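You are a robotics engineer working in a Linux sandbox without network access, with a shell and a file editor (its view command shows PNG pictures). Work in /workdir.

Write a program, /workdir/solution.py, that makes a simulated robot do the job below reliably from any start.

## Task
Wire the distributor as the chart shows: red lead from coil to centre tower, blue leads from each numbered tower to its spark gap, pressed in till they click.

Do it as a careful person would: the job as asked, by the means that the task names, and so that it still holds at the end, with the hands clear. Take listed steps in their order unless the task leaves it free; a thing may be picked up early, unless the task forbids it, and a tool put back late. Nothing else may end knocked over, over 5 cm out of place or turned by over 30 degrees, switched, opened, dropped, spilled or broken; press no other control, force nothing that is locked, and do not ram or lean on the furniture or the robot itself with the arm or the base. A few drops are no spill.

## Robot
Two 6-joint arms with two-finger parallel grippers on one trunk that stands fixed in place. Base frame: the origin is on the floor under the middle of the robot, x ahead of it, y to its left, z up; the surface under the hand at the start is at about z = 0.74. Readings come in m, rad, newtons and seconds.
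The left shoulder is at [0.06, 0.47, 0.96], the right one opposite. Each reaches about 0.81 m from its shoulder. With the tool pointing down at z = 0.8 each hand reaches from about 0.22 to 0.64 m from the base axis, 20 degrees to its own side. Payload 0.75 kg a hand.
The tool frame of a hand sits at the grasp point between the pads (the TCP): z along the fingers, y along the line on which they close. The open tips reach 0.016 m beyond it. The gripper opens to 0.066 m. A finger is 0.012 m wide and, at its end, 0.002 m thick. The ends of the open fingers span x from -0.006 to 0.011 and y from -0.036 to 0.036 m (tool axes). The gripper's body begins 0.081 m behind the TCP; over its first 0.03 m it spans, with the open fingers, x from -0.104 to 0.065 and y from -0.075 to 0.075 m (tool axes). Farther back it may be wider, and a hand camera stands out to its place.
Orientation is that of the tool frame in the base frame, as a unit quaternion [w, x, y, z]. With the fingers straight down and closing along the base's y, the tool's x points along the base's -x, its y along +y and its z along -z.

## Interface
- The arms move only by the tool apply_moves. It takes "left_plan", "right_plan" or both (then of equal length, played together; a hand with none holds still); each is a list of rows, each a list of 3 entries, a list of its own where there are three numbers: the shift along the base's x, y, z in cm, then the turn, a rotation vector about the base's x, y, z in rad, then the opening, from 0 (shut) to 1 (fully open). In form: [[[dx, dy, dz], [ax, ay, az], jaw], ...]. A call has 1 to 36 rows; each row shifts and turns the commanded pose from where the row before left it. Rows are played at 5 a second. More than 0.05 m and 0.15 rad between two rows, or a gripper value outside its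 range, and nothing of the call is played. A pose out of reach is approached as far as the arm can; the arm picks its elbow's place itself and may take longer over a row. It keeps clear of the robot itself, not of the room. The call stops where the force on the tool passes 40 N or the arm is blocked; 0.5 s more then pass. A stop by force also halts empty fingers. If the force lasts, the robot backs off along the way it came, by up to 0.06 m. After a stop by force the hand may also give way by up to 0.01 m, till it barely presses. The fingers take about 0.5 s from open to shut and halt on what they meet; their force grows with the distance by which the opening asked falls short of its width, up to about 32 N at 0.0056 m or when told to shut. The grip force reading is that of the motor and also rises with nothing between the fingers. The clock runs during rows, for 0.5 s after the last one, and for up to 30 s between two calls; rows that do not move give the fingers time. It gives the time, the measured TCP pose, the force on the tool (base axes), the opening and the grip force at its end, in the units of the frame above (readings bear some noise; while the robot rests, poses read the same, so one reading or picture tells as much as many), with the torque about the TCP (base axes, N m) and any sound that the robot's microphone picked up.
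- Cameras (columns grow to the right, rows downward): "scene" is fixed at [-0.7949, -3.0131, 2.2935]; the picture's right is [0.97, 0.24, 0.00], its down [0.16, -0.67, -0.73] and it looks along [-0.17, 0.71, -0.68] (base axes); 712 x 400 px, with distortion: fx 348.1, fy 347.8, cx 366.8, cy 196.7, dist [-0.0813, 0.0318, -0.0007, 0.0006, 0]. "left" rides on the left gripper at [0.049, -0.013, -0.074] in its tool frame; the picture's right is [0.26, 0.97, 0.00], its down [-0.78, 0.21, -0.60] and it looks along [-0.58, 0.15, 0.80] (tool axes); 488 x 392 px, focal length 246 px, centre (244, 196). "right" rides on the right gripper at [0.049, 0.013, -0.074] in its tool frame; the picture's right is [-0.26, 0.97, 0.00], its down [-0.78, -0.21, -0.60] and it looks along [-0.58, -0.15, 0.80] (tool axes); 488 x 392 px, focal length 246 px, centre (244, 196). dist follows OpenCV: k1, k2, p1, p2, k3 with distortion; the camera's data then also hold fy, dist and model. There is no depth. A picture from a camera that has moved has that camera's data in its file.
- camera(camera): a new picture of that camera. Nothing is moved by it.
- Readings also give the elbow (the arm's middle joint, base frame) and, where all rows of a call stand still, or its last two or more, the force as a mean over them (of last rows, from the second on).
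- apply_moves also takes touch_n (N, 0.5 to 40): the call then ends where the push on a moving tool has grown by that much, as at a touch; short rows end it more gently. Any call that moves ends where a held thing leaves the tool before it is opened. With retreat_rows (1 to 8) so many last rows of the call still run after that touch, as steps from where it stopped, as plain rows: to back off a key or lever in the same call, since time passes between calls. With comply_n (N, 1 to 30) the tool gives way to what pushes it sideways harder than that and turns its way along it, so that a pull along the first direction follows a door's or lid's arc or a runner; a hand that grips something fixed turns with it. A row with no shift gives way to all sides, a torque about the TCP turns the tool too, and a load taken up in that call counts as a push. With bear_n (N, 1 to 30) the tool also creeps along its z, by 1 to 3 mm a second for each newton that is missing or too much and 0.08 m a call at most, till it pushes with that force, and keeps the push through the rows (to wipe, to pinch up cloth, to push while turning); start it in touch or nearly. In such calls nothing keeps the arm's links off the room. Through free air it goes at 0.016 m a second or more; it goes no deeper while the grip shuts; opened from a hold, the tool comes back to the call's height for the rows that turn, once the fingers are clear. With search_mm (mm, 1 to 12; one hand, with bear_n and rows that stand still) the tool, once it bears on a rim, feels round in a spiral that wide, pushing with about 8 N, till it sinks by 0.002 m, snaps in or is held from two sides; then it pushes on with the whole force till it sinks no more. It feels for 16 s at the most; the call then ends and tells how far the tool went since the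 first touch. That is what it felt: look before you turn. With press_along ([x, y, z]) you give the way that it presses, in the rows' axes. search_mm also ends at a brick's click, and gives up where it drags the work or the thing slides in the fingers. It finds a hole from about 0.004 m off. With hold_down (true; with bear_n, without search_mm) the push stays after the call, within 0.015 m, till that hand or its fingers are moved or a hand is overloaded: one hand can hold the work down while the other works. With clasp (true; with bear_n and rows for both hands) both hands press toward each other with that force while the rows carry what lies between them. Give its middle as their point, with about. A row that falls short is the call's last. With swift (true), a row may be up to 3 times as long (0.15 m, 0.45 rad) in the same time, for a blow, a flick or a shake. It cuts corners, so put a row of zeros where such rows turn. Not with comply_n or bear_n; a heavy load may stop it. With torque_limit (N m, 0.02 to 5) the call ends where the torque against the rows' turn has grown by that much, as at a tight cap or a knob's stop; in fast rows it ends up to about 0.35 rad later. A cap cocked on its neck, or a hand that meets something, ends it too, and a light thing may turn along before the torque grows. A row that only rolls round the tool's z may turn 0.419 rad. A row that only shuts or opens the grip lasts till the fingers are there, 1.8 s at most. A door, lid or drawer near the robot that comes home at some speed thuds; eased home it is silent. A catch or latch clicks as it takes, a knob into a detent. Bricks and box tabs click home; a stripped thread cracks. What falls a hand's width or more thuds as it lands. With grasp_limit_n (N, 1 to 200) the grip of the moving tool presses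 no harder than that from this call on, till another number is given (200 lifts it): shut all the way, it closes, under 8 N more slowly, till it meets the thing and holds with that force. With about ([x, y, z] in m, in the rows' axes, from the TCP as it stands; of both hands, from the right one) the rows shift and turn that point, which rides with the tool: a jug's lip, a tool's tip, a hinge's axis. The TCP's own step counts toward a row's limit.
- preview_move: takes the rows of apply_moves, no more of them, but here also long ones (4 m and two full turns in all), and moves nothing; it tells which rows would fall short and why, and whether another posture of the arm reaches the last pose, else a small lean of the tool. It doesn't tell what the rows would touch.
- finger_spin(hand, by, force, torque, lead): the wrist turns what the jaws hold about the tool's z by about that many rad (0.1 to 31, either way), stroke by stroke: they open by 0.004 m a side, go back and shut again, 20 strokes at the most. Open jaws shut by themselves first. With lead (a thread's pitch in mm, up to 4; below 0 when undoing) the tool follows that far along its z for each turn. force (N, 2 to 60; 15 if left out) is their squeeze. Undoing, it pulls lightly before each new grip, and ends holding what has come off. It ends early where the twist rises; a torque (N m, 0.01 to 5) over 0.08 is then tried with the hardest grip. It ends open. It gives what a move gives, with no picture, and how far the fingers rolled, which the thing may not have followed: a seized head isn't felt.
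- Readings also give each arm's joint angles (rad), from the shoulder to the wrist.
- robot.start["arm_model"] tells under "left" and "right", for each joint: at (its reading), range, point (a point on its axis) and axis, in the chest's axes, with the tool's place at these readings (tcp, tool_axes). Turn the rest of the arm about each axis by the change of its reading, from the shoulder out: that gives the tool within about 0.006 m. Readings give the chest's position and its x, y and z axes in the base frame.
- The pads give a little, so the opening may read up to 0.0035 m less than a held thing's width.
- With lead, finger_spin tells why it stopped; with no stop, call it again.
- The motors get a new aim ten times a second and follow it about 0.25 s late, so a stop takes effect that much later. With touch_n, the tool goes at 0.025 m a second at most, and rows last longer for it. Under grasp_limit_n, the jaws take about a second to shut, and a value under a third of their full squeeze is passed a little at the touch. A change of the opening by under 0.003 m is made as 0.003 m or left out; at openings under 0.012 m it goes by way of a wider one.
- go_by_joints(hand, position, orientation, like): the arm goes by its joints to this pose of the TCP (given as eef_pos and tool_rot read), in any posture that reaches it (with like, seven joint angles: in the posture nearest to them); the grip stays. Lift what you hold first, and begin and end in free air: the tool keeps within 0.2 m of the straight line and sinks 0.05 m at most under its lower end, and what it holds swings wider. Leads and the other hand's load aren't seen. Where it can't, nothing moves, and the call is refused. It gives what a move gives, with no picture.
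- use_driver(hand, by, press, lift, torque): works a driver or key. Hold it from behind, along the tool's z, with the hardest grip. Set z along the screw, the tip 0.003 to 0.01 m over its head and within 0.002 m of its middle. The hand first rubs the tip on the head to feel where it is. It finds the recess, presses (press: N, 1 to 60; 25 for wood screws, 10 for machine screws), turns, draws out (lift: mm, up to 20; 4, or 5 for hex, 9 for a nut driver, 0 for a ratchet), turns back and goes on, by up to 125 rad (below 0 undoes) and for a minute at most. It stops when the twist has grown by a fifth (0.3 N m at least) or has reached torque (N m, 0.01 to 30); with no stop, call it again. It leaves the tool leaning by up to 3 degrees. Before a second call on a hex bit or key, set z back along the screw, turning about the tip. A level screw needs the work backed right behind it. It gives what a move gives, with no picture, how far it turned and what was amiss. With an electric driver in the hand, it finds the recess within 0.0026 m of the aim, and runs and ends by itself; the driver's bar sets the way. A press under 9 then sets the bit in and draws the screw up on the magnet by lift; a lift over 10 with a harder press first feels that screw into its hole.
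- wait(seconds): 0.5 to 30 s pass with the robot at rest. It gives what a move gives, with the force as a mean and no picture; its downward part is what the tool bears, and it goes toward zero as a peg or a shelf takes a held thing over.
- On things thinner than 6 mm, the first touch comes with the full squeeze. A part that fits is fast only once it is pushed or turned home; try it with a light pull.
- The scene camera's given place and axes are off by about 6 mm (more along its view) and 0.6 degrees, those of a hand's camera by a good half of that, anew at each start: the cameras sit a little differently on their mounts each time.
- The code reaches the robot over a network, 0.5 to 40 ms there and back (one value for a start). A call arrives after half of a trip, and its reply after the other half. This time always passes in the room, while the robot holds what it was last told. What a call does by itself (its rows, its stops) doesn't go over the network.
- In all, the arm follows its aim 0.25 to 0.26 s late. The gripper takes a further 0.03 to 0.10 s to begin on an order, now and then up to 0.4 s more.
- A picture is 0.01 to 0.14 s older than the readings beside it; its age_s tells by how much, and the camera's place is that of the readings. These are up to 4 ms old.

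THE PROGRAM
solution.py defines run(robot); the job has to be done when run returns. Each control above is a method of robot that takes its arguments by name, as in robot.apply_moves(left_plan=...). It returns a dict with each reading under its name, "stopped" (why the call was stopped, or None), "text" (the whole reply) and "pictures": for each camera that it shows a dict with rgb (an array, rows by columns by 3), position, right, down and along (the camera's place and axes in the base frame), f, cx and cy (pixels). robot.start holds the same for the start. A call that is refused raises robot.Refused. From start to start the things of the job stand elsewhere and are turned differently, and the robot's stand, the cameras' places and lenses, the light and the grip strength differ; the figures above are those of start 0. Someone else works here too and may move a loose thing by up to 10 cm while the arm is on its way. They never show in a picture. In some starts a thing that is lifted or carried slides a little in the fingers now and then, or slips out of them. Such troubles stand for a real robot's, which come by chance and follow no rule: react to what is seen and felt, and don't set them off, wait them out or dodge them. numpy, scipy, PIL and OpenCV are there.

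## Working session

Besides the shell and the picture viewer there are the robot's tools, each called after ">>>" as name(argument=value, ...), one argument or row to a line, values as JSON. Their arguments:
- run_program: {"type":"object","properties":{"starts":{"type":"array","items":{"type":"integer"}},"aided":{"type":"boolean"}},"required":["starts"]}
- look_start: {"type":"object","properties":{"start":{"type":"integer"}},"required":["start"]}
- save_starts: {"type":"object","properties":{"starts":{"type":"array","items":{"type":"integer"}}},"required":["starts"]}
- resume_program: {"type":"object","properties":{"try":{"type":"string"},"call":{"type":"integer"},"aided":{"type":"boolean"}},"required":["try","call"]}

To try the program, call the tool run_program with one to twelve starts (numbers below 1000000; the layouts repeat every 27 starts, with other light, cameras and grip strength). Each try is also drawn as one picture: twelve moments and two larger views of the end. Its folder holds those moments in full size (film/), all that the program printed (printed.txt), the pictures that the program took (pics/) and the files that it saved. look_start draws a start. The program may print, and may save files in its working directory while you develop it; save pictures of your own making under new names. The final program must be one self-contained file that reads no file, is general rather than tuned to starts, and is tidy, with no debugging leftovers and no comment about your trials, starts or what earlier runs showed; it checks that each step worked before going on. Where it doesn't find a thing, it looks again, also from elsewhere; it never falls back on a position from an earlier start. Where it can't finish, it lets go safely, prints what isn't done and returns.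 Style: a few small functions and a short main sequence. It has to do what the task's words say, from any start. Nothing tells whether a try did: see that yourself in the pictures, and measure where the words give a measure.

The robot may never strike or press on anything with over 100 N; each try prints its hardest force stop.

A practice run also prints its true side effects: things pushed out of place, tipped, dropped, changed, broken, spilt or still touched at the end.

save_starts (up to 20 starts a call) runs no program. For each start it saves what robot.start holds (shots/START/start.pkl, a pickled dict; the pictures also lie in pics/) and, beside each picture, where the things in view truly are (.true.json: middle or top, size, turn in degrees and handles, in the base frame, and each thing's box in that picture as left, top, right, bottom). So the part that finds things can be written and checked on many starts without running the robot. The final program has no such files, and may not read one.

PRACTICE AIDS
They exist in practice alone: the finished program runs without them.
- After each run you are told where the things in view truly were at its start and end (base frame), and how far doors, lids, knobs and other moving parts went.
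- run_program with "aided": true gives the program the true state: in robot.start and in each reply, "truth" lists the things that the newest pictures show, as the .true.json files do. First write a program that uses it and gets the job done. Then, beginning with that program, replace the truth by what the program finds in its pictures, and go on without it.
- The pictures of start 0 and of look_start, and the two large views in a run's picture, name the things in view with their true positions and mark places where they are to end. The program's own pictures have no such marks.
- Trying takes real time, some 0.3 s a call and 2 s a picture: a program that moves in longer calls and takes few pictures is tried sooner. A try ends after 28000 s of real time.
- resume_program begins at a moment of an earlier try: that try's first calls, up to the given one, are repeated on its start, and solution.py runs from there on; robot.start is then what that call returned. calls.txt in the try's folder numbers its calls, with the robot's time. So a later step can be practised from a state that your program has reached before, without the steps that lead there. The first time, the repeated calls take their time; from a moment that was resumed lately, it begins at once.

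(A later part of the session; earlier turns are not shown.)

```bash
cd /workdir && cat src/g_grip.py
```

```text
# ---------------------------------------------------------------- holding a boot

TILT = 38 * DEG        # the fingers slant toward the pin, so that the camera sees it and the hand clears the posts
TILTS = np.array([22, 30, 38]) * DEG
BENDS = np.arange(-50, 51) * DEG
GRIP_AT = 0.032        # from the pin's tip


def grip_pose(boot, toward, tilt, depth=None):
    """The tool pose that takes a boot from a given side; the boot's axis passes depth beyond the TCP."""
    depth = depth or 0.008 + 0.003 * ramp(boot.axis[2], 0.7, 0.4)
    toward = unit(toward - (toward @ boot.axis) * boot.axis)
    z = np.cos(tilt) * toward - np.sin(tilt) * boot.axis
    x = -np.cos(tilt) * boot.axis - np.sin(tilt) * toward
    return boot.at(GRIP_AT) - depth * z, np.c_[x, np.cross(z, x), z]


def carried(boot, point, axes):
    return Boot(point + axes @ boot.tip, axes @ boot.axis, boot.colour, boot.tail @ axes.T)


def in_tool(boot, point, axes):
    return Boot((boot.tip - point) @ axes, boot.axis @ axes, boot.colour, boot.tail @ axes)


def carry_pose(held, tip, axis, toward):
    """The tool pose that gives the held boot this place and axis, with the hand looking toward a direction."""
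    forward = unit(np.cross(EY, held.axis))
    forward *= np.sign(forward[2])
    axes = np.c_[toward, np.cross(axis, toward), axis] @ np.c_[forward, np.cross(held.axis, forward), held.axis].T
    return tip - axes @ held.tip, axes


def upright_pose(held, tip, heading):
    return carry_pose(held, tip, EZ, level(heading))


def refind(view, boot, spread, belief, least=0.45, others=()):
    """Finds a boot again near where it is expected, without taking one of the others for it."""
    sight = unit(boot.at(0.027) - view.eye)
    across = unit(np.cross(boot.axis, sight))
    count = int(spread / 0.002)
    middles = grid(boot.at(0.027), (across * 0.002, count), (np.cross(sight, across) * 0.002, count), (sight * 0.008, 1))
    guesses = best_boots(view, middles, fan(boot.axis, sight, 5 * DEG, 3 + count // 4), 0.08, 3)
    guesses = [Boot(guess.tip, guess.axis, boot.colour) for guess in guesses] + [boot]
    fits = [guess.fitted([view], belief) for guess in guesses]
    fits = [fit for fit in fits if fit.agree >= least and not any(fit.overlaps(other, view.eye) for other in others)]
    if not fits:
        raise Trouble("the boot is not where it was expected")
    return max(fits, key=lambda fit: fit.agree - np.linalg.norm(fit.at(0.027) - boot.at(0.027)) * 5)


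def measure_held(arm, view, pin_free=True):
    """Where the boot sits in the fingers now. A pull on the cable can pivot it there, which only a free pin shows."""
    if not arm.has_boot():
        raise Trouble("there is no boot between the fingers")
    point, axes = arm.seen_pose(view)
    last, fits = carried(arm.held, point, axes), []
    for swing in np.array([0, -15, 15, -30, 30] if pin_free else [0]) * DEG:
        before = last.moved(np.r_[0, 0, 0, swing * axes[:, 1]])

        def belief(boot):
            return np.r_[(boot.at(GRIP_AT) - point) @ axes[:, 1] / 0.003, (boot.at(0.027) - before.at(0.027)) / 0.003,
                         (boot.axis - before.axis) @ axes / ([0.1, 0.03, 0.1] if swing else 0.03)]

        with suppress(Trouble):
            fits.append(refind(view, before, 0.012, belief, least=0.25))
    if not fits:
        raise Trouble("the boot in the fingers can't be made out")
    boot = max(fits, key=lambda fit: fit.agree - 0.6 * np.linalg.norm(fit.axis - last.axis))
    if np.linalg.norm(boot.axis - last.axis) > .09: note('pivot', round(np.arcsin(-boot.axis @ axes[:, 2]) / DEG), boot.agree, fits[0].agree)
    arm.held = in_tool(boot, point, axes)
    return boot


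def shut_on(arm, boot, pose):
    """Shuts the fingers on a boot that lies between them, and checks the grip."""
    arm.grip(0)
    arm.held, arm.taken_at = in_tool(boot, *pose), arm.pose()
    arm.held.tip[1] = 0
    measure_held(arm, arm.look())
    grip = arm.held.at(GRIP_AT)
    note('held', (grip / MM).round(1), arm.held.axis, arm.width / MM)
    if grip[2] > 0.0175 or abs((grip - 0.01 * EZ) @ arm.held.axis) > 0.007:
        raise Trouble("the boot sits badly in the fingers")


# ---------------------------------------------------------------- boots that lie on the table

def lying(boot):
    return [boot.axis[2] / 0.08, (boot.at(0.027)[2] - TABLE - 0.008) / 0.006]


def clutter(view, boot):
    """How much lies across the boot or where the fingers have to go."""
    maps, across = colour_maps(view), unit(np.cross(EZ, boot.axis))
    beside = [grid(boot.at(0.028) + 0.0145 * side * across, (boot.axis * 0.003, 4), (across * 0.002, 1)) for side in (1, -1)]
    upon = grid(boot.at(0.025), (boot.axis * 0.002, 10))
    return (sum(sample(maps, view.project(spots)[None])[0][:, [0, 2, 3]].max(axis=1).mean() for spots in beside)
            + 3 * sample(maps, view.project(upon)[None])[0][:, 2:].max(axis=1).mean())


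def blue_beside(bench, view, boot):
    """How much blue cable lies on and round a boot; the board's plate is blue too, and left out."""
    spots = grid(boot.at(0.027), (boot.axis * 0.003, 10), (unit(np.cross(EZ, boot.axis)) * 0.003, 4))
    return (sample(colour_maps(view), view.project(spots)[None])[0][:, 3] * (bench.clearances(spots) > 0.015)).mean()


def cable_fan(view, boot):
    """For each of BENDS, how much cable lies on a line that leaves the boot at that angle."""
    lines = [boot.at(0.054) + np.outer(np.arange(0.01, 0.15, 0.004), level(bearing(boot.axis) + angle)) for angle in BENDS]
    cable = sample(colour_maps(view), view.project(np.array(lines) * [1, 1, 0] + (TABLE + 0.004) * EZ))
    return np.convolve(cable[..., 2 if boot.colour == "red" else 3].sum(axis=1), [1, 2, 1], "same")


def boots_on_table(bench, arm, x=0.22):
    """Looks over the table on this arm's side and before the board."""
    boots = []
    arm.opening = FULL_OPENING
    for offset in (0.46, 0.31, 0.14):
        y = np.clip(bench.board.origin[1] + offset * arm.side, -0.52, 0.52)
        bench.travel(arm, *bench.nearly(arm, np.array([x, y, 1.02]), tool_axes(0, 4 * DEG)), 2)
        view = arm.look()
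        middles = grid(np.array([x + 0.15, y, TABLE + 0.009]), (EX * 0.003, 80), (EY * 0.003, 90))
        for guess in best_boots(view, middles, [level(a) for a in np.arange(0, 360, 10) * DEG], 0.2, 10):
            boot = guess.fitted([view], lying, (3, 2, 2))
            if boot.agree > 0.5 and bench.clearances(boot.at(0.027)[None])[0] > 0:
                boot.clutter, boot.cable = clutter(view, boot), cable_fan(view, boot)
                boot.tangled = boot.colour == "red" and blue_beside(bench, view, boot) > 0.05
                boots.append(boot)
    distinct = []
    for boot in sorted(boots, key=lambda b: -b.agree):
        same = [other for other in distinct if np.linalg.norm(boot.at(0.027) - other.at(0.027)) < 0.013]
        if same:
            same[0].cable = np.maximum(same[0].cable, boot.cable)
        else:
            distinct.append(boot)
    return distinct


Lie = namedtuple("Lie", "side bend untidy")    # side of the other boot and bend of the lead, both positive to the left


def how_they_lie(boots):
    """Pairs the boots by their places; gives for each how its lead lies."""
    def mismatch(pair):
        a, b = pair
        gap = b.tip - a.tip
        return abs(np.linalg.norm(gap) - 0.044) / 0.02 + abs(gap @ unit(a.axis + b.axis)) / 0.015 + np.linalg.norm(a.axis - b.axis) / 0.2

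    lies = {}
    for a, b in sorted(combinations(boots, 2), key=mismatch):
        if a.colour == b.colour and a not in lies and b not in lies and np.linalg.norm(a.tip - b.tip) < 0.12:
            for one, other in ((a, b), (b, a)):
                side = np.sign(np.cross(one.axis, other.at(0.04) - one.at(0.04))[2])
                lies[one] = Lie(side, BENDS[(a.cable + b.cable).argmax()], min(mismatch((a, b)), 4))
    return {boot: lies.get(boot, Lie(0, 0, 4)) for boot in boots}


def table_grip(boot, tilt):
    """The grip on a lying boot that brings the fingertips just down to the table."""
    return grip_pose(boot, -EZ, tilt, 0.016 + 0.006 * np.tan(abs(tilt)) - 0.0075 / np.cos(tilt))


def pick_up(bench, arm, boot, tilt, others):
    """Takes a boot from the table and lifts it; the fingers go down midway between it and its neighbours."""
    gap = min([np.linalg.norm(other.at(s) - boot.at(GRIP_AT)) for other in others if other is not boot
               for s in (0.015, 0.025, 0.035)] + [0.03])
    point, axes = table_grip(boot, tilt)
    arm.opening = 0.05
    bench.travel(arm, *bench.nearly(arm, point + 0.15 * EZ, axes), 2)
    for height, spread, arm.opening in ((0.07, 0.016, 0.05), (0.025, 0.008, max(gap - 0.002, 0.021))):
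        arm.go(point + height * EZ, axes, 1, 0.004)
        boot = refind(arm.look(), boot, spread, lying)
        point, axes = table_grip(boot, tilt)
    arm.go(point + 0.012 * EZ, axes, 0.5, 0.0015)
    arm.shift(point - arm.pose()[0])
    shut_on(arm, boot, (point, axes))
    lift_lead(bench, arm, boot)


def draped(bench, boot):
    """Whether a lying boot's lead may reach onto the board."""
    return bench.clearances(np.array([boot.at(s) for s in np.arange(0, 0.2, 0.02)]) + 0.035 * EZ).min() < 0.02


def lift_lead(bench, arm, boot):
    """Draws the lead out from under what may lie on it, unless it could catch on a post, and lifts it."""
    point, axes = arm.pose()
    if not draped(bench, boot):
        point = point - np.clip(point[0] - 0.27, 0, 0.08) * level(bearing(boot.axis))
        arm.go(*bench.nearly(arm, point + 0.025 * EZ, axes), 0.6, 0.02)
    arm.go(*bench.nearly(arm, point + 0.05 * EZ, axes), 0.6, 0.02)
    bench.travel(arm, *bench.easiest(arm, [(abs(x - 0.33) * 20, (np.array([x, point[1], 0.98]), axes))
                                           for x in np.arange(0.2, 0.5, 0.02)])[1], 1.2)


def put_down(bench, arm, side=0):
    """Lays the held lead on the freest part of the table on this arm's side, trailing its free end on a given side."""
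    def crowding(tip):
        mine = grid(tip + 0.03 * EX, (EX * 0.03, 1), (EY * 0.044, 1))
        gaps = [np.linalg.norm(mine - boot.at(s), axis=1).min() for boot in bench.lying for s in np.arange(0, 0.25, 0.02)]
        return -min(gaps + [0.05]) * 100 + abs(tip[0] - 0.26) * 10 + abs(tip[1] - bench.board.origin[1])

    tips = [np.array([x, y, TABLE + 0.013]) for x in (0.22, 0.26, 0.3, 0.34) for y in np.arange(0, 0.53, 0.02) * arm.side
            if (y - bench.board.origin[1]) * arm.side > 0.23]
    point, axes = bench.easiest(arm, [(crowding(tip), carry_pose(arm.held, tip, EX, -EZ)) for tip in tips])[1]
    bench.travel(arm, *bench.nearly(arm, point + [0.05, 0.06 * side, 0.2], axes))
    arm.go(*bench.nearly(arm, point + [0.05, 0.05 * side, 0.07], axes), 1, 0.02)
    arm.go(*bench.nearly(arm, point + 0.015 * EZ, axes), 1, 0.008)
    arm.go(point, axes, 0.7, 0.02)
    bench.choice = "boot", arm.place(arm.held.tip)
    arm.release(0.03)
    arm.go(*bench.nearly(arm, point + 0.12 * EZ, axes), 1, 0.03)


# ---------------------------------------------------------------- boots that hang or lean anywhere

def loose_boots_in(bench, view, centre, radius, colour, known):
    """What one view shows of boots near a point, other than those known."""
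    ahead = level(bearing(centre - view.eye))
    sight, across, count = unit(centre - view.eye), np.cross(EZ, ahead), int(radius / 0.003)
    middles = grid(centre, (sight * 0.025, count // 9), (across * 0.003, count), (np.cross(sight, across) * 0.003, count))
    middles = middles[(np.linalg.norm(middles - centre, axis=1) < radius) & (middles[:, 2] > TABLE - 0.01)]
    axes = [unit(axis + slant * sight) for axis in fan(across, sight, 9 * DEG, 20) for slant in (0, 0.8)]
    guesses = [guess for guess in best_boots(view, middles, axes, 0.1, 24)
               if guess.colour == colour and not any(guess.overlaps(boot, view.eye) for boot in known)]
    boots = []
    for guess in guesses[:8]:
        boot = guess.fitted([view], lambda b: (b.axis - guess.axis) / 0.4)
        boot.score, boot.eye = likeness(view, boot), view.eye
        boots.append(boot)
    return [boot for boot in boots if boot.score > 0.6]


def crossed(first, second):
    """The boot in space that fits two sightings best, scored by them and by how well they agree."""
    def misses(step):
        boot = first.moved(step)
        return np.concatenate([np.cross(unit(seen.at(s) - seen.eye), boot.at(s) - seen.eye) / 0.007
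                               for seen in (first, second) for s in (0.002, 0.052)] + [step[3:] * 0.2])

    fit = least_squares(misses, np.zeros(6), x_scale=[0.01] * 3 + [0.3] * 3, max_nfev=20)
    boot = first.moved(fit.x)
    boot.score = first.score + second.score - np.linalg.norm(fit.fun)
    return boot


def locate(bench, views, centre, radius, colour, known):
    """Takes one view after another till two of them agree on a loose boot; else gives a plain single sighting, or None."""
    def best(boots, least):
        boots = [boot for boot in boots if boot.score > least and np.linalg.norm(boot.at(0.027) - centre) < radius
                 and bench.room(boot.at(0.027)[None], 0) > 0
                 and all(np.linalg.norm(boot.at(0.027) - other.at(0.027)) > 0.012 for other in known)]
        return max(boots, key=lambda boot: boot.score - 4 * np.linalg.norm(boot.at(0.027) - centre), default=None)

    taken, seen, pairs, boot = [], [], [], None
    for view in views:
        new = loose_boots_in(bench, view, centre, radius, colour, known)
        pairs += [crossed(a, b) for a in seen for b in new if unit(a.tip - a.eye) @ unit(b.tip - b.eye) < 0.97]
        taken, seen = taken + [view], seen + new
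        note('seen', [(round(b.score, 2), round(b.agree, 2)) for b in new], 'pairs', sorted([round(b.score, 2) for b in pairs])[::-1][:3])
        if boot := best(pairs, max(2.6 - 0.2 * len(taken), 1.6)):
            boot.tail = trace_cable(boot, taken)
            break
    return boot or best(seen, 1.2)


def find_loose(bench, arm, centre, radius, colour, heading):
    """Looks for a loose boot near a point; one found from afar is looked at again from nearby."""
    def views():
        for veer, pitch in ((20, 48), (-20, 48), (0, 15), (55, 45), (-55, 45)):
            if bench.aim_at(arm, centre, heading + veer * DEG, pitch * DEG - (radius > 0.15) * 0.4, 0.12 + np.clip(radius, 0.07, 0.2)):
                yield bench.close_look(arm)

    bench.use(arm)
    boot = locate(bench, views(), centre, radius, colour, bench.seated() + bench.lying)
    if boot and radius > 0.15:
        return find_loose(bench, arm, boot.at(0.027), 0.07, colour, heading) or boot
    return boot


def usual_grip(tilt=TILT):
    """A boot as it is meant to sit in the fingers, in the tool's frame."""
    upright = Boot(np.zeros(3), EZ)
    return in_tool(upright, *grip_pose(upright, EX, tilt, 0.01))


def usual_free_boot(held, colour, side):
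    """Where the free boot of a lead without kinks hangs, in the tool's frame; side is 1 for left of the hand."""
    aside, drop = (0.045, 0.03) if colour == "red" else (0.058, 0.08)
    return Boot(held.tip + aside * side * EY - drop * held.axis, held.axis + 0.2 * side * EY, colour)


def showing_pose(bench, arm, tip, degrees):
    return bench.easiest(arm, [(5 * abs(veer), upright_pose(arm.held, tip, bench.heading(arm, degrees) + veer))
                               for veer in np.arange(-2, 3) * 0.1])[1]


def shown_boot(bench, arm, tip, headings, drop):
    """Turns the upright lead before the other hand's camera; gives a boot that hangs from it, in the tool's frame."""
    point, axes = upright_pose(arm.held, tip, bench.heading(arm, 55))

    def views():
        for pose in (showing_pose(bench, arm, tip, degrees) for degrees in headings):
            if arm.solve(*pose) is not None:
                bench.travel(arm, *pose)
                view, (now, turned) = bench.other(arm).look(), arm.pose()
                view.eye, view.axes = point + axes @ ((view.eye - now) @ turned), axes @ turned.T @ view.axes
                yield view

    boot = locate(bench, views(), tip - drop * EZ, 0.16 + 0.6 * drop, arm.held.colour, [carried(arm.held, point, axes)])
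    return boot and in_tool(boot, point, axes)


def free_boot(bench, arm):
    """How the held lead's other boot hangs, or None. A kinked lead flops over, and is held higher to be seen."""
    watcher = bench.watcher = bench.other(arm)
    tip = min((np.array([x, bench.board.origin[1] + 0.24 * arm.side, 0.94]) for x in (0.32, 0.28, 0.36, 0.4, 0.24)),
              key=lambda tip: round(sum(bench.strain(arm, *showing_pose(bench, arm, tip, degrees), arm.width) for degrees in (55, 95))))
    bench.travel(arm, *showing_pose(bench, arm, tip, 55))
    any(bench.aim_at(watcher, tip - 0.02 * EZ, bench.heading(watcher, 75), 42 * DEG, distance) for distance in (0.28, 0.36))
    boot = shown_boot(bench, arm, tip, (55, 95, 20), 0) or shown_boot(bench, arm, tip + 0.14 * EZ, (20, 55, 95, 120, 75), 0.17)
    bench.dismiss_watcher()
    measure_held(arm, arm.look())
    U = upright_pose(arm.held, 0 * EZ, 0)[1]; note('free', *([(U @ (boot.at(.027) - arm.held.at(.027)) / MM).round(), (U @ boot.axis).round(2)] if boot else ['unseen']))
    return boot


Grip = namedtuple("Grip", "cost arm toward tilt opening")


def approach_cost(bench, arm, boot, point, axes, opening):
    """How awkward a pose is on the way to a loose boot; a hand that touches the cable pushes the boot away."""
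    centres, radii = arm.balls(point, axes, opening)
    gap = (cdist(boot.tip + boot.tail[1:], centres) - radii).min(initial=1)
    return bench.strain(arm, point, axes, opening, 0.009) + 5 * ramp(gap, 0.012, -0.008)


def loose_grip(bench, boot, onward, step=6):
    """The best way to take a loose boot; onward gives for each arm and slant what follows: its cost and heading."""
    best = Grip(200, bench.left, EX, TILT, 0.028)
    for (arm, tilt), (later, heading) in sorted(onward.items(), key=lambda item: item[1]):
        for toward in fan(unit(np.cross(boot.axis, [0.6, 0.8, 0.001])), boot.axis, step * DEG, 180 // step):
            point, axes = grip_pose(boot, toward, tilt)
            for opening, extra in ((0.028, 0), (0.022, 1.5)):
                cost = later + extra + np.linalg.norm(toward - level(heading)) + 3 * bench.failures(arm.name, toward, 0.3)
                cost += 200 * (axes[2, 2] > 0.1)
                for back, share, most in ((0, 1, 100), (0.028, 0.5, 20), (0.06, 0.3, 20)):
                    if cost < best.cost:
                        cost += share * min(most, approach_cost(bench, arm, boot, point - back * axes[:, 2], axes,
                                                                opening + 0.2 * max(back - 0.028, 0)))
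                if cost < best.cost:
                    best = Grip(cost, arm, toward, tilt, opening)
    return best


def take_loose(bench, boot, grip):
    """Closes in on a loose boot by sight and takes it."""
    cost, arm, toward, tilt, opening = grip
    note('take', arm.name[0], (bench.board.local(boot.at(0.027)) / MM).round(), boot.axis.round(2), 'cost', cost, 'h', round(bearing(toward) / DEG), toward[2], round(tilt / DEG), round(opening / MM), (boot.tail[3::4] / MM).round().tolist())
    bench.use(arm)
    bench.choice = arm.name, toward
    for distance, spread, arm.opening in ((0.085, 0.02, 0.055), (0.055, 0.016, 0.04), (0.028, 0.012, opening)):
        point, axes = grip_pose(boot, toward, tilt)
        pose = bench.nearly(arm, point - distance * axes[:, 2], axes)
        if distance > 0.03 and arm.solve(*pose) is None:
            continue
        bench.travel(arm, *pose, 1.2, 0.12 * distance)
        view, before = bench.close_look(arm), boot
        with suppress(Trouble):
            boot = refind(view, boot, spread, lambda b: np.r_[(b.axis - before.axis) / 0.1, (b.tip - before.tip) / (0.7 * spread)],
                          0.38, bench.seated())
            note('refound', (bench.board.local(boot.at(0.027)) / MM).round(), boot.axis.round(2), boot.agree)
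    point, axes = grip_pose(boot, toward, tilt)
    if bench.room(*arm.balls(point, axes, 0.02)) < -0.004:
        raise Trouble("there is no room for the fingers at the loose boot")
    arm.go(*bench.nearly(arm, point + arm.pose()[0] - arm.seen_pose(view)[0], axes, 0.02), 0.5, 0.0025)
    shut_on(arm, boot, (point, axes))
```

```bash
cd /workdir && cat src/e_arm.py src/f_bench.py
```

```text
# ---------------------------------------------------------------- the arms

UPPER_ARM, FOREARM, HAND = np.array([0.06, 0, 0.3]), 0.3, 0.2
TIPS = np.array([0.01, 0, 0.015])
FOLDED = 0.12                                                     # any nearer, the wrist would meet the shoulder
JOINT_LOW = np.array([-3.0, -1.75, 0.36, -2.75, 0.14, -2.9])
JOINT_HIGH = np.array([3.0, 1.2, 3.0, 2.75, 2.15, 2.9])
SLACK = np.array([0.003, 0.0145, 0.0075, 0.005, 0.005, 0.004])    # how far friction lets a joint trail its aim
SAG = np.array([0, 0.021, 0.007, 0, 0, 0])                        # how far the weight takes it past its aim
STIFFNESS = np.array([300, 240, 260, 90, 90, 90])                 # N m per rad
FULL_OPENING = 0.066
# Balls that fill a finger and the rest of the left hand: x, y, z in the tool's frame and radius, in mm.
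FINGER = np.array([(6, 1, 13, 2.5), (0, 1, 13, 2.5), (9, 3, 1, 3.5), (-2, 3, 1, 3.5), (13, 4.5, -13, 5), (-6, 4.5, -14, 5),
                   (16, 6, -25, 6.5), (-12, 6, -28, 6.5), (19, 7.5, -36, 8), (23, 9, -49, 10), (-20, 9, -50, 10),
                   (0, 9, -52, 10), (12, 10, -70, 12), (-12, 10, -70, 12)]) * MM
PALM = np.array([*[(x, y, -89, 13) for x in (-9, 9) for y in np.linspace(-64, 64, 8)],
                 *[(x, y, -83, 6) for x in (-16, 16) for y in (-71, 71)],
                 (0, 0, -120, 26), (0, 0, -160, 33), (0, 0, -200, 35), (54, -13, -79, 14), (33, -9, -88, 8),
                 (-42, 0, -115, 18), (-80, 0, -112, 28), (3, 0, -14, 8), (0, 0, -36, 10), (0, 0, -60, 10)]) * MM


class Arm:
    """One arm, moved in joint space; q holds its joint angles, corrected by the calibration."""

    def __init__(self, robot, name):
        self.robot, self.name, self.side = robot, name, 1 if name == "left" else -1
        self.shoulder = np.array([0.06, 0.47 * self.side, 0.96])
        self.signs = np.array([-self.side, 1, 1, -self.side, 1, -self.side])
        self.errors = np.zeros(12)                                # joint zeros, camera's shift, camera's turn
        self.read(robot.start if f"{name}_width" in robot.start else robot.wait(seconds=0.5))
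        self.slack, self.sag = SLACK, SAG
        self.aim, self.lag = self.reading - SAG, np.zeros(6)
        self.opening, self.snaps = self.width, 0
        self.mount = self.held = self.taken_at = None

    def read(self, reply):
        self.reply = reply
        self.reading = np.array(reply[f"{self.name}_joint angles"])[[0, 1, 3, 4, 5, 6]] * self.signs
        self.width = reply[f"{self.name}_width"]
        self.force = np.array(reply[f"{self.name}_contact_force"])
        self.torque = np.array(reply[f"{self.name}_wrist_torque"])

    @property
    def q(self):
        return self.reading + self.errors[:6]

    def pose(self, q=None):
        q = self.q if q is None else q
        upper = turn(EZ * q[0]) @ turn(EY * q[1])
        fore = upper @ turn(EY * q[2])
        axes = fore @ turn(EZ * q[3]) @ turn(EY * q[4]) @ turn(EZ * q[5])
        return self.shoulder + upper @ UPPER_ARM + FOREARM * fore[:, 2] + HAND * axes[:, 2], axes

    def stretch(self, point, axes):
        return np.linalg.norm(point - HAND * axes[:, 2] - self.shoulder)

    def solve(self, point, axes):
        """The joint angles for a tool pose, or None. The wrist is always bent the same way, so it never flips."""
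        wrist, span, upper = point - HAND * axes[:, 2] - self.shoulder, self.stretch(point, axes), np.linalg.norm(UPPER_ARM)
        if span > 0.602 or np.hypot(*wrist[:2]) < FOLDED:
            return None
        crook = np.arctan2(UPPER_ARM[0], UPPER_ARM[2])
        shoulder = np.arccos(wrist[2] / span) - np.arccos((upper ** 2 + span ** 2 - FOREARM ** 2) / (2 * upper * span)) - crook
        elbow = np.pi - np.arccos((upper ** 2 + FOREARM ** 2 - span ** 2) / (2 * upper * FOREARM)) + crook
        m = (turn(EZ * bearing(wrist)) @ turn(EY * (shoulder + elbow))).T @ axes
        q = np.array([bearing(wrist), shoulder, elbow, np.arctan2(m[1, 2], m[0, 2]),
                      np.arccos(np.clip(m[2, 2], -1, 1)), np.arctan2(m[2, 1], -m[2, 0])])
        return q if (q > JOINT_LOW).all() and (q < JOINT_HIGH).all() else None

    def place(self, offset, q=None):
        """Where a point is that rides with the tool."""
        point, axes = self.pose(q)
        return point + axes @ offset

    def jacobian(self, offset, q=None, joints=6):
        """How a point that rides with the tool moves with each joint."""
        q = self.q if q is None else q
        return (np.array([self.place(offset, q + step) for step in 1e-5 * np.eye(6)[:joints]]) - self.place(offset, q)).T / 1e-5

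    def path(self, start, goal, speed=1.0):
        """Joint angles on the way between two: the wrist turns evenly while the fingertips go straight."""
        first, last = self.place(TIPS, start), self.place(TIPS, goal)
        count = int(max(np.linalg.norm(last - first) / 0.014, np.abs(goal - start).max() / 0.05) / speed) + 1
        path, swing = [], min(abs(goal[3] - start[3]), 2.6)
        for share in (1 - np.cos(np.linspace(0, np.pi, count + 1)[1:])) / 2:
            q = start + share * (goal - start)
            q[4] = max(q[4] * np.cos(swing / 2) / np.cos((share - 0.5) * swing), JOINT_LOW[4])
            for _ in range(3):
                slope = self.jacobian(TIPS, q, 3)
                miss = first + share * (last - first) - self.place(TIPS, q)
                miss += max(FOLDED - (self.place(-HAND * EZ, q) + miss - self.shoulder) @ level(q[0]), 0) * level(q[0])
                q[:3] += np.linalg.solve(slope.T @ slope + 0.002 * np.eye(3), slope.T @ miss)
            path.append(np.clip(q, JOINT_LOW, JOINT_HIGH))
        return path[:-1] + [goal]

    def rows(self, step):
        """Moves the joints' aims by a step; gives it as one row, or as several where it is too long for that."""
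        for parts in range(1, 200):
            poses = [self.pose(self.aim + share * step) for share in np.linspace(0, 1, parts + 1)]
            moves = np.array([(100 * (p1 - p0), turn_of(r1 @ r0.T)) for (p0, r0), (p1, r1) in zip(poses, poses[1:])])
            if (np.linalg.norm(moves, axis=2) < [4.2, 0.13]).all():
                break
        self.aim = self.aim + step
        return [[*move, float(np.clip(self.opening / FULL_OPENING, 0, 1))] for move in moves.tolist()]

    def command(self, steps, rest=1):
        """Plays steps of the joints' aims, and counts the snaps that are heard meanwhile."""
        rows = [row for step in list(steps) + [np.zeros(6)] * rest for row in self.rows(step)]
        for first in range(0, len(rows), 36):
            self.read(self.robot.apply_moves(**{f"{self.name}_plan": rows[first:first + 36]}))
            text = self.reply["text"]
            self.snaps += bool(re.search(r"^heard.*(snap|click)", text, re.M))
            short = any(float(m) > 0.004 or float(rad) > 0.02 for m, rad in re.findall(r"short by ([\d.]+) m and ([\d.]+) rad", text))
            if short or self.reply["stopped"] or "commanded pose is now" in text:
                self.aim, self.lag = self.reading - self.sag * short, np.minimum(self.sag, self.slack)
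                raise Trouble(f"the {self.name} arm did not get through its move ({self.reply['stopped'] or 'fell short'})")

    def take_up(self, change):
        """The step of the aims that makes this change of the joints in spite of their slack."""
        slack = np.where(np.abs(change) > 2e-4, self.slack * np.sign(change) - self.lag, 0)
        self.lag = self.lag + slack
        return change + slack

    def feel_slack(self):
        """Rocks the joints a little in free air to learn their slack and sag in this posture."""
        trails = []
        for way in np.array([[1, 1, -1, 1, 1, 1], [-1, -1, 1, -1, -1, -1]]):
            self.command([(self.reading - self.sag + way * (1.3 * SLACK + 0.004) - self.aim) / 3] * 3)
            trails.append(self.aim - self.reading)
        self.sag, self.lag = -(trails[0] + trails[1]) / 2, (trails[1] - trails[0]) / 2
        self.slack = np.clip(np.abs(self.lag), 0.4 * SLACK, 1.6 * SLACK)
        note('  slack', (self.slack * 1e3).round(), (self.sag * 1e3).round())

    def relax(self):
        """Takes the load off the hand without moving it."""
        self.lag = np.zeros(6)
        self.command([(self.reading - self.sag - self.aim) / 3] * 3)

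    def follow(self, path):
        self.command([self.take_up(step) for step in np.diff([self.q, *path], axis=0)])

    def move(self, q, speed=1.0):
        self.follow(self.path(self.q, q, speed))

    def reset(self, point, axes):
        """Goes to a pose in free air from any posture, and so learns exactly where the joints are aimed."""
        q, (*xyz, w) = self.solve(point, axes), Rotation.from_matrix(axes).as_quat()
        try:
            self.read(self.robot.go_by_joints(hand=self.name, position=point.tolist(), orientation=[w, *xyz],
                                              like=np.insert(q * self.signs, 2, 0).tolist()))
        except self.robot.Refused as refusal:
            raise Trouble(f"the {self.name} arm can't go to its rest: {refusal}")
        self.aim = q
        self.lag = np.clip(q + self.sag - self.reading, -self.slack, self.slack)

    def go(self, point, axes=None, speed=1.0, within=0.006):
        q = self.solve(point, self.pose()[1] if axes is None else axes)
        if q is None:
            raise Trouble(f"the {self.name} arm can't reach {point.round(2)}")
        for _ in range(3):
            self.move(q, speed)
            if np.linalg.norm(self.pose()[0] - point) < within:
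                break
            if np.linalg.norm(self.force) > 16:
                raise Trouble(f"something is in the {self.name} hand's way")

    def shift(self, vector, offset=np.zeros(3)):
        """A small move of a point that rides with the tool, made by the three big joints alone."""
        change = np.r_[np.linalg.solve(self.jacobian(offset)[:, :3], vector), 0, 0, 0]
        self.move(self.q + change, 0.5)

    def lean(self, spin, offset):
        """A small turn about a point that rides with the tool."""
        spins = [turn_of(self.pose(self.q + step)[1] @ self.pose()[1].T) / 1e-5 for step in 1e-5 * np.eye(6)]
        slope = np.vstack([10 * self.jacobian(offset), np.transpose(spins)])
        self.move(self.q + np.linalg.solve(slope.T @ slope + 0.003 * np.eye(6), slope.T @ np.r_[0, 0, 0, spin]), 0.4)

    def lower(self, distance, offset):
        """Lets a point that rides with the tool down by the shoulder alone."""
        change = np.zeros(6)
        change[1] = -distance / self.jacobian(offset)[2, 1]
        step = self.take_up(change)
        step[[0, 2]] = -self.lag[[0, 2]]
        self.lag[[0, 2]] = 0
        self.command([step - change] + [change / 3] * 3)

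    def grip(self, opening):
        self.opening = opening
        self.command([], rest=3)

    def release(self, opening):
        self.held = None
        self.grip(opening)

    def has_boot(self):
        return 0.011 < self.width < 0.019

    def camera_pose(self, reading, errors):
        point, axes = self.pose(reading + errors[:6])
        return point + axes @ (self.mount[0] + errors[6:9]), axes @ turn(errors[9:]) @ self.mount[1]

    def look(self):
        view = View(self.robot.camera(camera=self.name)["pictures"][self.name])
        if self.mount is None:
            w, *xyz = self.reply[f"{self.name}_tool_rot"]
            axes = Rotation.from_quat([*xyz, w]).as_matrix()
            self.mount = axes.T @ (view.eye - self.reply[f"{self.name}_eef_pos"]), axes.T @ view.axes
        view.eye, view.axes = self.camera_pose(self.reading, self.errors)
        return view

    def seen_pose(self, view):
        """The tool's pose as it follows from a view whose camera pose has been corrected."""
        axes = view.axes @ (turn(self.errors[9:]) @ self.mount[1]).T
        return view.eye - axes @ (self.mount[0] + self.errors[6:9]), axes

    def watch_pose(self, point, heading, pitch, distance):
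        """A tool pose that shows a point just beyond the fingertips."""
        axes = tool_axes(heading, pitch)
        return point - axes @ (np.array([0.0485, -0.013 * self.side, -0.074])
                               + distance * unit(np.array([-0.3, 0.1 * self.side, 0.95]))), axes

    def balls(self, point, axes, opening):
        """The hand as balls: centres and radii."""
        fingers = FINGER + [0, opening / 2, 0, 0]
        balls = np.vstack([fingers, fingers * [1, -1, 1, 1], PALM * [1, self.side, 1, 1]])
        return point + balls[:, :3] @ axes.T, balls[:, 3]

# ---------------------------------------------------------------- the bench

# Further things to keep clear of, as boxes in the board's frame: the vacuum can and the chart's place.
KEEP_OUT = np.array([[(24, -82, 50), (73, -30, 100)], [(150, -350, 0), (400, 350, 80)], [(185, -350, 0), (400, 350, 270)]]) * MM
STAND = np.array([0.177, 0.84])    # x and z of the front edge of the plate that carries the arms

Lead = namedtuple("Lead", "hand colour sockets")
LEADS = [Lead("left", "red", ("coil", "centre tower")),
         *[Lead("left" if n == 1 else "right", "blue", (f"gap {n}", f"tower {n}")) for n in (1, 2, 3, 4)]]

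# How a cable rises from a boot: share of the way to the other socket, height over this one in mm, and stiffness.
LEGS = {"gap": [(0, 40, 1), (0, 85, 1), (-0.02, 130, 0.6), (-0.02, 175, 0.4), (0.04, 208, 0.35), (0.2, 222, 0.35), (0.45, 205, 0.35)],
        "tower": [(0, 40, 1), (0.03, 70, 1), (0.17, 100, 0.7), (0.36, 122, 0.4), (0.55, 142, 0.35)],
        "coil": [(0, 40, 1), (0.04, 85, 1), (0.15, 125, 0.5), (0.3, 165, 0.35), (0.5, 195, 0.35)]}
LEGS["centre"] = LEGS["coil"]


@lru_cache
def obstacles(plugged):
    """The board's round parts with the boots in these sockets, points on their cables and how stiff each point is."""
    parts, cables = [ROUND_PARTS / MM], [np.zeros((0, 4))]
    for name, other in [ends for lead in LEADS for ends in (lead.sockets, lead.sockets[::-1]) if ends[0] in plugged]:
        (x, y, z), (x1, y1, _) = SOCKETS[name], SOCKETS[other]
        parts += [(x, y, 0, z + 27, 8, 8), (x, y, 0, z + 42, 5, 5)]
        leg = np.array([(x + share * (x1 - x), y + share * (y1 - y), z + rise, stiff) for share, rise, stiff in LEGS[name.split()[0]]])
        cables += [np.linspace(a, b, 2, endpoint=False) for a, b in zip(leg, leg[1:])] + [leg[-1]]
    cables = np.vstack(cables)
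    return np.vstack(parts) * MM, cables[:, :3] * MM, cables[:, 3]


class Bench:
    """The arms, the board and the sockets that hold a boot."""

    def __init__(self, robot):
        self.arms = self.left, self.right = Arm(robot, "left"), Arm(robot, "right")
        self.board, self.sightings, self.plugged = None, [], ()
        self.busy = self.watcher = None
        self.lying, self.awkward, self.dropped = [], [], False
        self.begin(LEADS[0])

    def begin(self, lead):
        self.lead, self.choice, self.failed = lead, (None, None), []
        self.expected = self.doubtful = self.last_entry = None
        self.rejections, self.patience = 0, np.inf

    def other(self, arm):
        return self.left if arm is self.right else self.right

    def anchor(self):
        """Where the lead in hand is plugged in, while that is so at one end only; else None."""
        ends = [self.board.socket(name) for name in self.lead.sockets if name in self.plugged]
        return ends[0] if len(ends) == 1 else None

    def seated(self):
        return [Boot(self.board.socket(name) - PIN * EZ, EZ) for name in self.plugged]

    def heading(self, arm, degrees):
        """A direction, counted from the board's x away from the arm's own side."""
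        return self.board.yaw - degrees * DEG * arm.side

    def failures(self, kind, vector, within):
        """How often a choice like this has ended in a mishap."""
        return sum(np.linalg.norm(vector - other) < within for other_kind, other in self.failed if other_kind == kind)

    def clearances(self, centres, radii=0.0):
        """How far each ball is from the board, the boots in it and the chart."""
        p, parts = self.board.local(centres)[:, None], obstacles(self.plugged)[0]
        to_parts = np.maximum(np.hypot(p[..., 0] - parts[:, 0], p[..., 1] - parts[:, 1]) - (parts[:, 4] + parts[:, 5]) / 2, 0)
        to_parts = np.hypot(to_parts, np.maximum(p[..., 2] - parts[:, 3], 0))
        boxes = np.vstack([BOXES, KEEP_OUT])
        to_boxes = np.linalg.norm(np.maximum(np.maximum(boxes[:, 0] - p, p - boxes[:, 1]), 0), axis=2)
        return np.minimum(to_parts.min(axis=1), to_boxes.min(axis=1)) - radii

    def room(self, centres, radii):
        """How far some balls are from the board, the table and the robot's stand."""
        to_stand = np.linalg.norm(np.maximum(centres[:, ::2] - STAND, 0), axis=1)
        return (np.minimum.reduce([self.clearances(centres), centres[:, 2] - TABLE + 0.008, to_stand]) - radii).min()

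    def snag(self, centres, radii):
        """How badly some balls run into the cables that are in, from 0 to 1."""
        _, points, stiffness = obstacles(self.plugged)
        gaps = (cdist(points, self.board.local(centres)) - radii).min(axis=1)
        return (0.8 * stiffness * ramp(gaps, 0.012, -0.015) + 0.2 * ramp(gaps, 0.06, 0) ** 2).max(initial=0)

    def strain(self, arm, point, axes, opening, room=0.003):
        """How awkward a tool pose is: 0 when it is easy, above 10 when it is out of the question."""
        q = arm.solve(point, axes)
        if q is None:
            return 100.0
        balls = arm.balls(point, axes, opening)
        return float(4 * ramp(arm.stretch(point, axes), 0.58, 0.602) + 3 * ramp(q[4], 0.35, 0.14) + 3 * ramp(abs(q[3]), 2.4, 2.75)
                     + 8 * max(0.0, 1 - self.room(*balls) / room) ** 2 + 8 * self.snag(*balls))

    def easiest(self, arm, choices, room=0.003, swing=0.0, opening=None):
        """Of some (cost, pose, ...), the one with the least cost, strain and turning of the forearm."""
        def total(choice):
            q = arm.solve(*choice[1])
            if q is None:
                return np.inf
            return choice[0] + self.strain(arm, *choice[1], opening or max(arm.opening, arm.width), room) + swing * abs(q - arm.q)[3]

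        return min(choices, key=total)

    def nearly(self, arm, point, axes, step=0.07):
        """A pose, leaned a little where that suits the wrist better."""
        return self.easiest(arm, [((abs(lean) + abs(veer)) / step, (point, turn(EZ * veer) @ turn(axes[:, 1] * lean) @ axes))
                                  for lean in np.arange(-3, 4) * step for veer in np.arange(-3, 4) * step], 0.002, 1.0)[1]

    def leeway(self, arm, q):
        """How far the hand and its boot are from the board and the cables, and a lead that is half in from being taut."""
        (centres, radii), slack = arm.balls(*arm.pose(q), arm.opening if arm.held is None else arm.width), 1
        if arm.held is not None:
            boot = [arm.place(arm.held.at(s), q) for s in (0, 0.02, 0.04)]
            centres, radii = np.vstack([centres, boot]), np.r_[radii, 0, 0.008, 0.008]
            if self.anchor() is not None:
                slack = (0.2 if self.lead.colour == "red" else 0.26) - np.linalg.norm(boot[1] - self.anchor())
        return min(self.room(centres, radii), 0.015) - 0.03 * self.snag(centres, radii) + 0.3 * min(slack, 0)

    def travel(self, arm, point, axes, speed=1.5, within=0.02):
        """Goes to a pose by the shortest way that leaves enough leeway: straight, or lifted and drawn back at its ends."""
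        ends = [arm.pose(), (point, axes)]
        goal = arm.solve(point, axes)
        if goal is None:
            raise Trouble(f"the {arm.name} arm can't reach {point.round(2)}")
        ways = []
        for lift, *backs in ((0,), (0, 0, 0), (0.03, 0, 0), (0, 0.05, 0.05), (0.02, 0.11), (0.04, 0.05, 0.05), (0.02, 0, 0.11),
                             (0.02, 0.11, 0.11), (0.08, 0.15), (0.1, 0.05, 0.05), (0.02, 0.18, 0.18), (0.1, 0.15, 0.15)):
            vias = [arm.solve(np.r_[p[:2], max(ends[0][0][2], point[2]) + lift] - back * level(bearing(a[:, 2] - a[:, 0])), a)
                    for (p, a), back in zip(ends, backs)]
            stops = [arm.q, *[via for via in vias if via is not None], goal]
            path = [q for a, b in zip(stops, stops[1:]) for q in arm.path(a, b, speed)]
            tips = np.array([arm.place(TIPS, q) for q in path])
            wanted = np.minimum.reduce([np.full(len(path), 0.015)] + [
                self.leeway(arm, q) + 0.2 * np.linalg.norm(tips - arm.place(TIPS, q), axis=1) for q in (arm.q, goal)])
            ways.append((min([self.leeway(arm, q) for q in path] - wanted) - 0.0002 * len(ways), path))
            if ways[-1][0] > -0.004:
                break
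        margin, path = max(ways, key=lambda way: way[0])
        if len(ways) > 1: note('  way', len(ways), margin / MM)
        arm.follow(path)
        if np.linalg.norm(arm.pose()[0] - point) > within:
            arm.go(point, axes, 0.6, within)

    def park_pose(self, arm):
        return np.array([0.26, 0.47 * arm.side, 1.04]), tool_axes(-0.3 * arm.side, 15 * DEG)

    def park(self, arm):
        self.travel(arm, *self.park_pose(arm))
        arm.opening = FULL_OPENING
        arm.reset(*self.park_pose(arm))

    def use(self, arm):
        """Makes this the arm that works, and gets the other out of its way."""
        if self.busy not in (None, arm):
            self.travel(self.busy, *self.park_pose(self.busy), 2)
        self.busy = arm

    def dismiss_watcher(self):
        watcher, self.watcher = self.watcher, None
        if watcher:
            self.travel(watcher, *self.park_pose(watcher), 2)

    def calibrate(self):
        """Fits the board's place, the joints' zeros and the cameras' mounts to all sightings of the board."""
        spread = np.tile(np.repeat([0.04, 0.002, 0.004], [6, 3, 3]), 2)

        def misfit(x):
            board, errors = Board(*x[:3]), {self.left: x[3:15], self.right: x[15:]}
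            rows = []
            for arm, reading, eye, axes in self.sightings:
                model_eye, model_axes = arm.camera_pose(reading, errors[arm])
                rows += [(board.world(eye) - model_eye) / MM, turn_of(board.axes @ axes @ model_axes.T) / (0.2 * DEG)]
            return np.r_[np.concatenate(rows), x[3:] / spread, x[2] / 0.2]

        start = np.r_[self.board.origin[:2], self.board.yaw, self.left.errors, self.right.errors]
        x = least_squares(misfit, start, loss="soft_l1", f_scale=2, x_scale=0.01, max_nfev=15).x
        self.board, self.left.errors, self.right.errors = Board(*x[:3]), x[3:15], x[15:]

    def find_board(self, arm):
        """Looks for the board without knowing where it is, from several places if need be."""
        for y, heading in ((0.16, -20), (0.05, -10), (0.28, -25), (0.05, -30), (0.14, -40)):
            y = arm.side * np.clip(y + (self.board.origin[1] * arm.side if self.board else 0), 0, 0.4)
            arm.go(np.array([0.26, y, 1.06]), tool_axes(heading * arm.side * DEG, 8 * DEG), 1.5, 0.03)
            view = arm.look()
            agree, eye, axes = search_board(view)
            if agree > 280:
                if self.board is None:
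                    yaw = turn_of(view.axes @ axes.T)[2]
                    self.board = Board(*(view.eye - turn(EZ * yaw) @ eye)[:2], yaw)
                self.sightings.append((arm, arm.reading, eye, axes))
                return self.calibrate()
        raise Trouble("the board is nowhere to be seen")

    def survey(self):
        """Finds the board, and calibrates each arm by looking at it from several sides."""
        for arm in self.arms:
            arm.reset(*self.park_pose(arm))
            arm.feel_slack()
        for arm in self.arms:
            self.find_board(arm)
            for heading, pitch, distance in ((50, -10, 0.36), (35, 30, 0.31), (5, 50, 0.31), (45, 55, 0.30), (80, 45, 0.32)):
                pose = arm.watch_pose(self.board.world(np.array([0, 0, 0.08])),
                                      self.heading(arm, heading), pitch * DEG, distance)
                if self.strain(arm, *pose, FULL_OPENING, 0.04) < 7:
                    self.travel(arm, *pose, 2)
                    view = arm.look()
                    _, pixels, normals = self.board.edges(view)
                    (du, dv), _ = view.best_shift(pixels, normals, 30)
                    view.axes = view.axes @ turn(np.array([dv, -du, 0]) / view.f)
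                    if self.board.align(view, (8, 6, 5, 4, 3, 2, 2)) > 230:
                        self.sightings.append((arm, arm.reading, self.board.local(view.eye), self.board.axes.T @ view.axes))
                        self.calibrate()
            self.park(arm)

    def close_look(self, arm):
        """A view from near the board, with the camera's pose corrected by the board's edges."""
        view = arm.look()
        points, pixels, normals = self.board.edges(view)
        view.agree, view.board = 0, self.board
        if len(points) > 30:
            (du, dv), _ = view.best_shift(pixels, normals, 12)
            distance = np.median((points - view.eye) @ view.axes[:, 2])
            view.eye = view.eye - view.axes @ np.array([du, dv, 0]) * distance / view.f
            view.agree = self.board.align(view, (5, 4, 3, 2, 2), 0.002, 0.008)
        return view

    def aim_at(self, arm, point, heading, pitch, distance):
        """Turns the open hand's camera to a point, from about this side; tells whether it could."""
        arm.opening = FULL_OPENING
        pose = self.easiest(arm, [((abs(veer) + abs(lean)) * 4, arm.watch_pose(point, heading + veer, pitch + lean, distance + back))
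                                  for veer in np.arange(-4, 5) * 0.15 for lean in np.arange(-3, 3) * 0.15 for back in (0, 0.04)],
                            0.02, 0.3)[1]
        with suppress(Trouble):
            if self.strain(arm, *pose, FULL_OPENING, 0.02) < 7:
                self.travel(arm, *pose)
                return True
        return False
```

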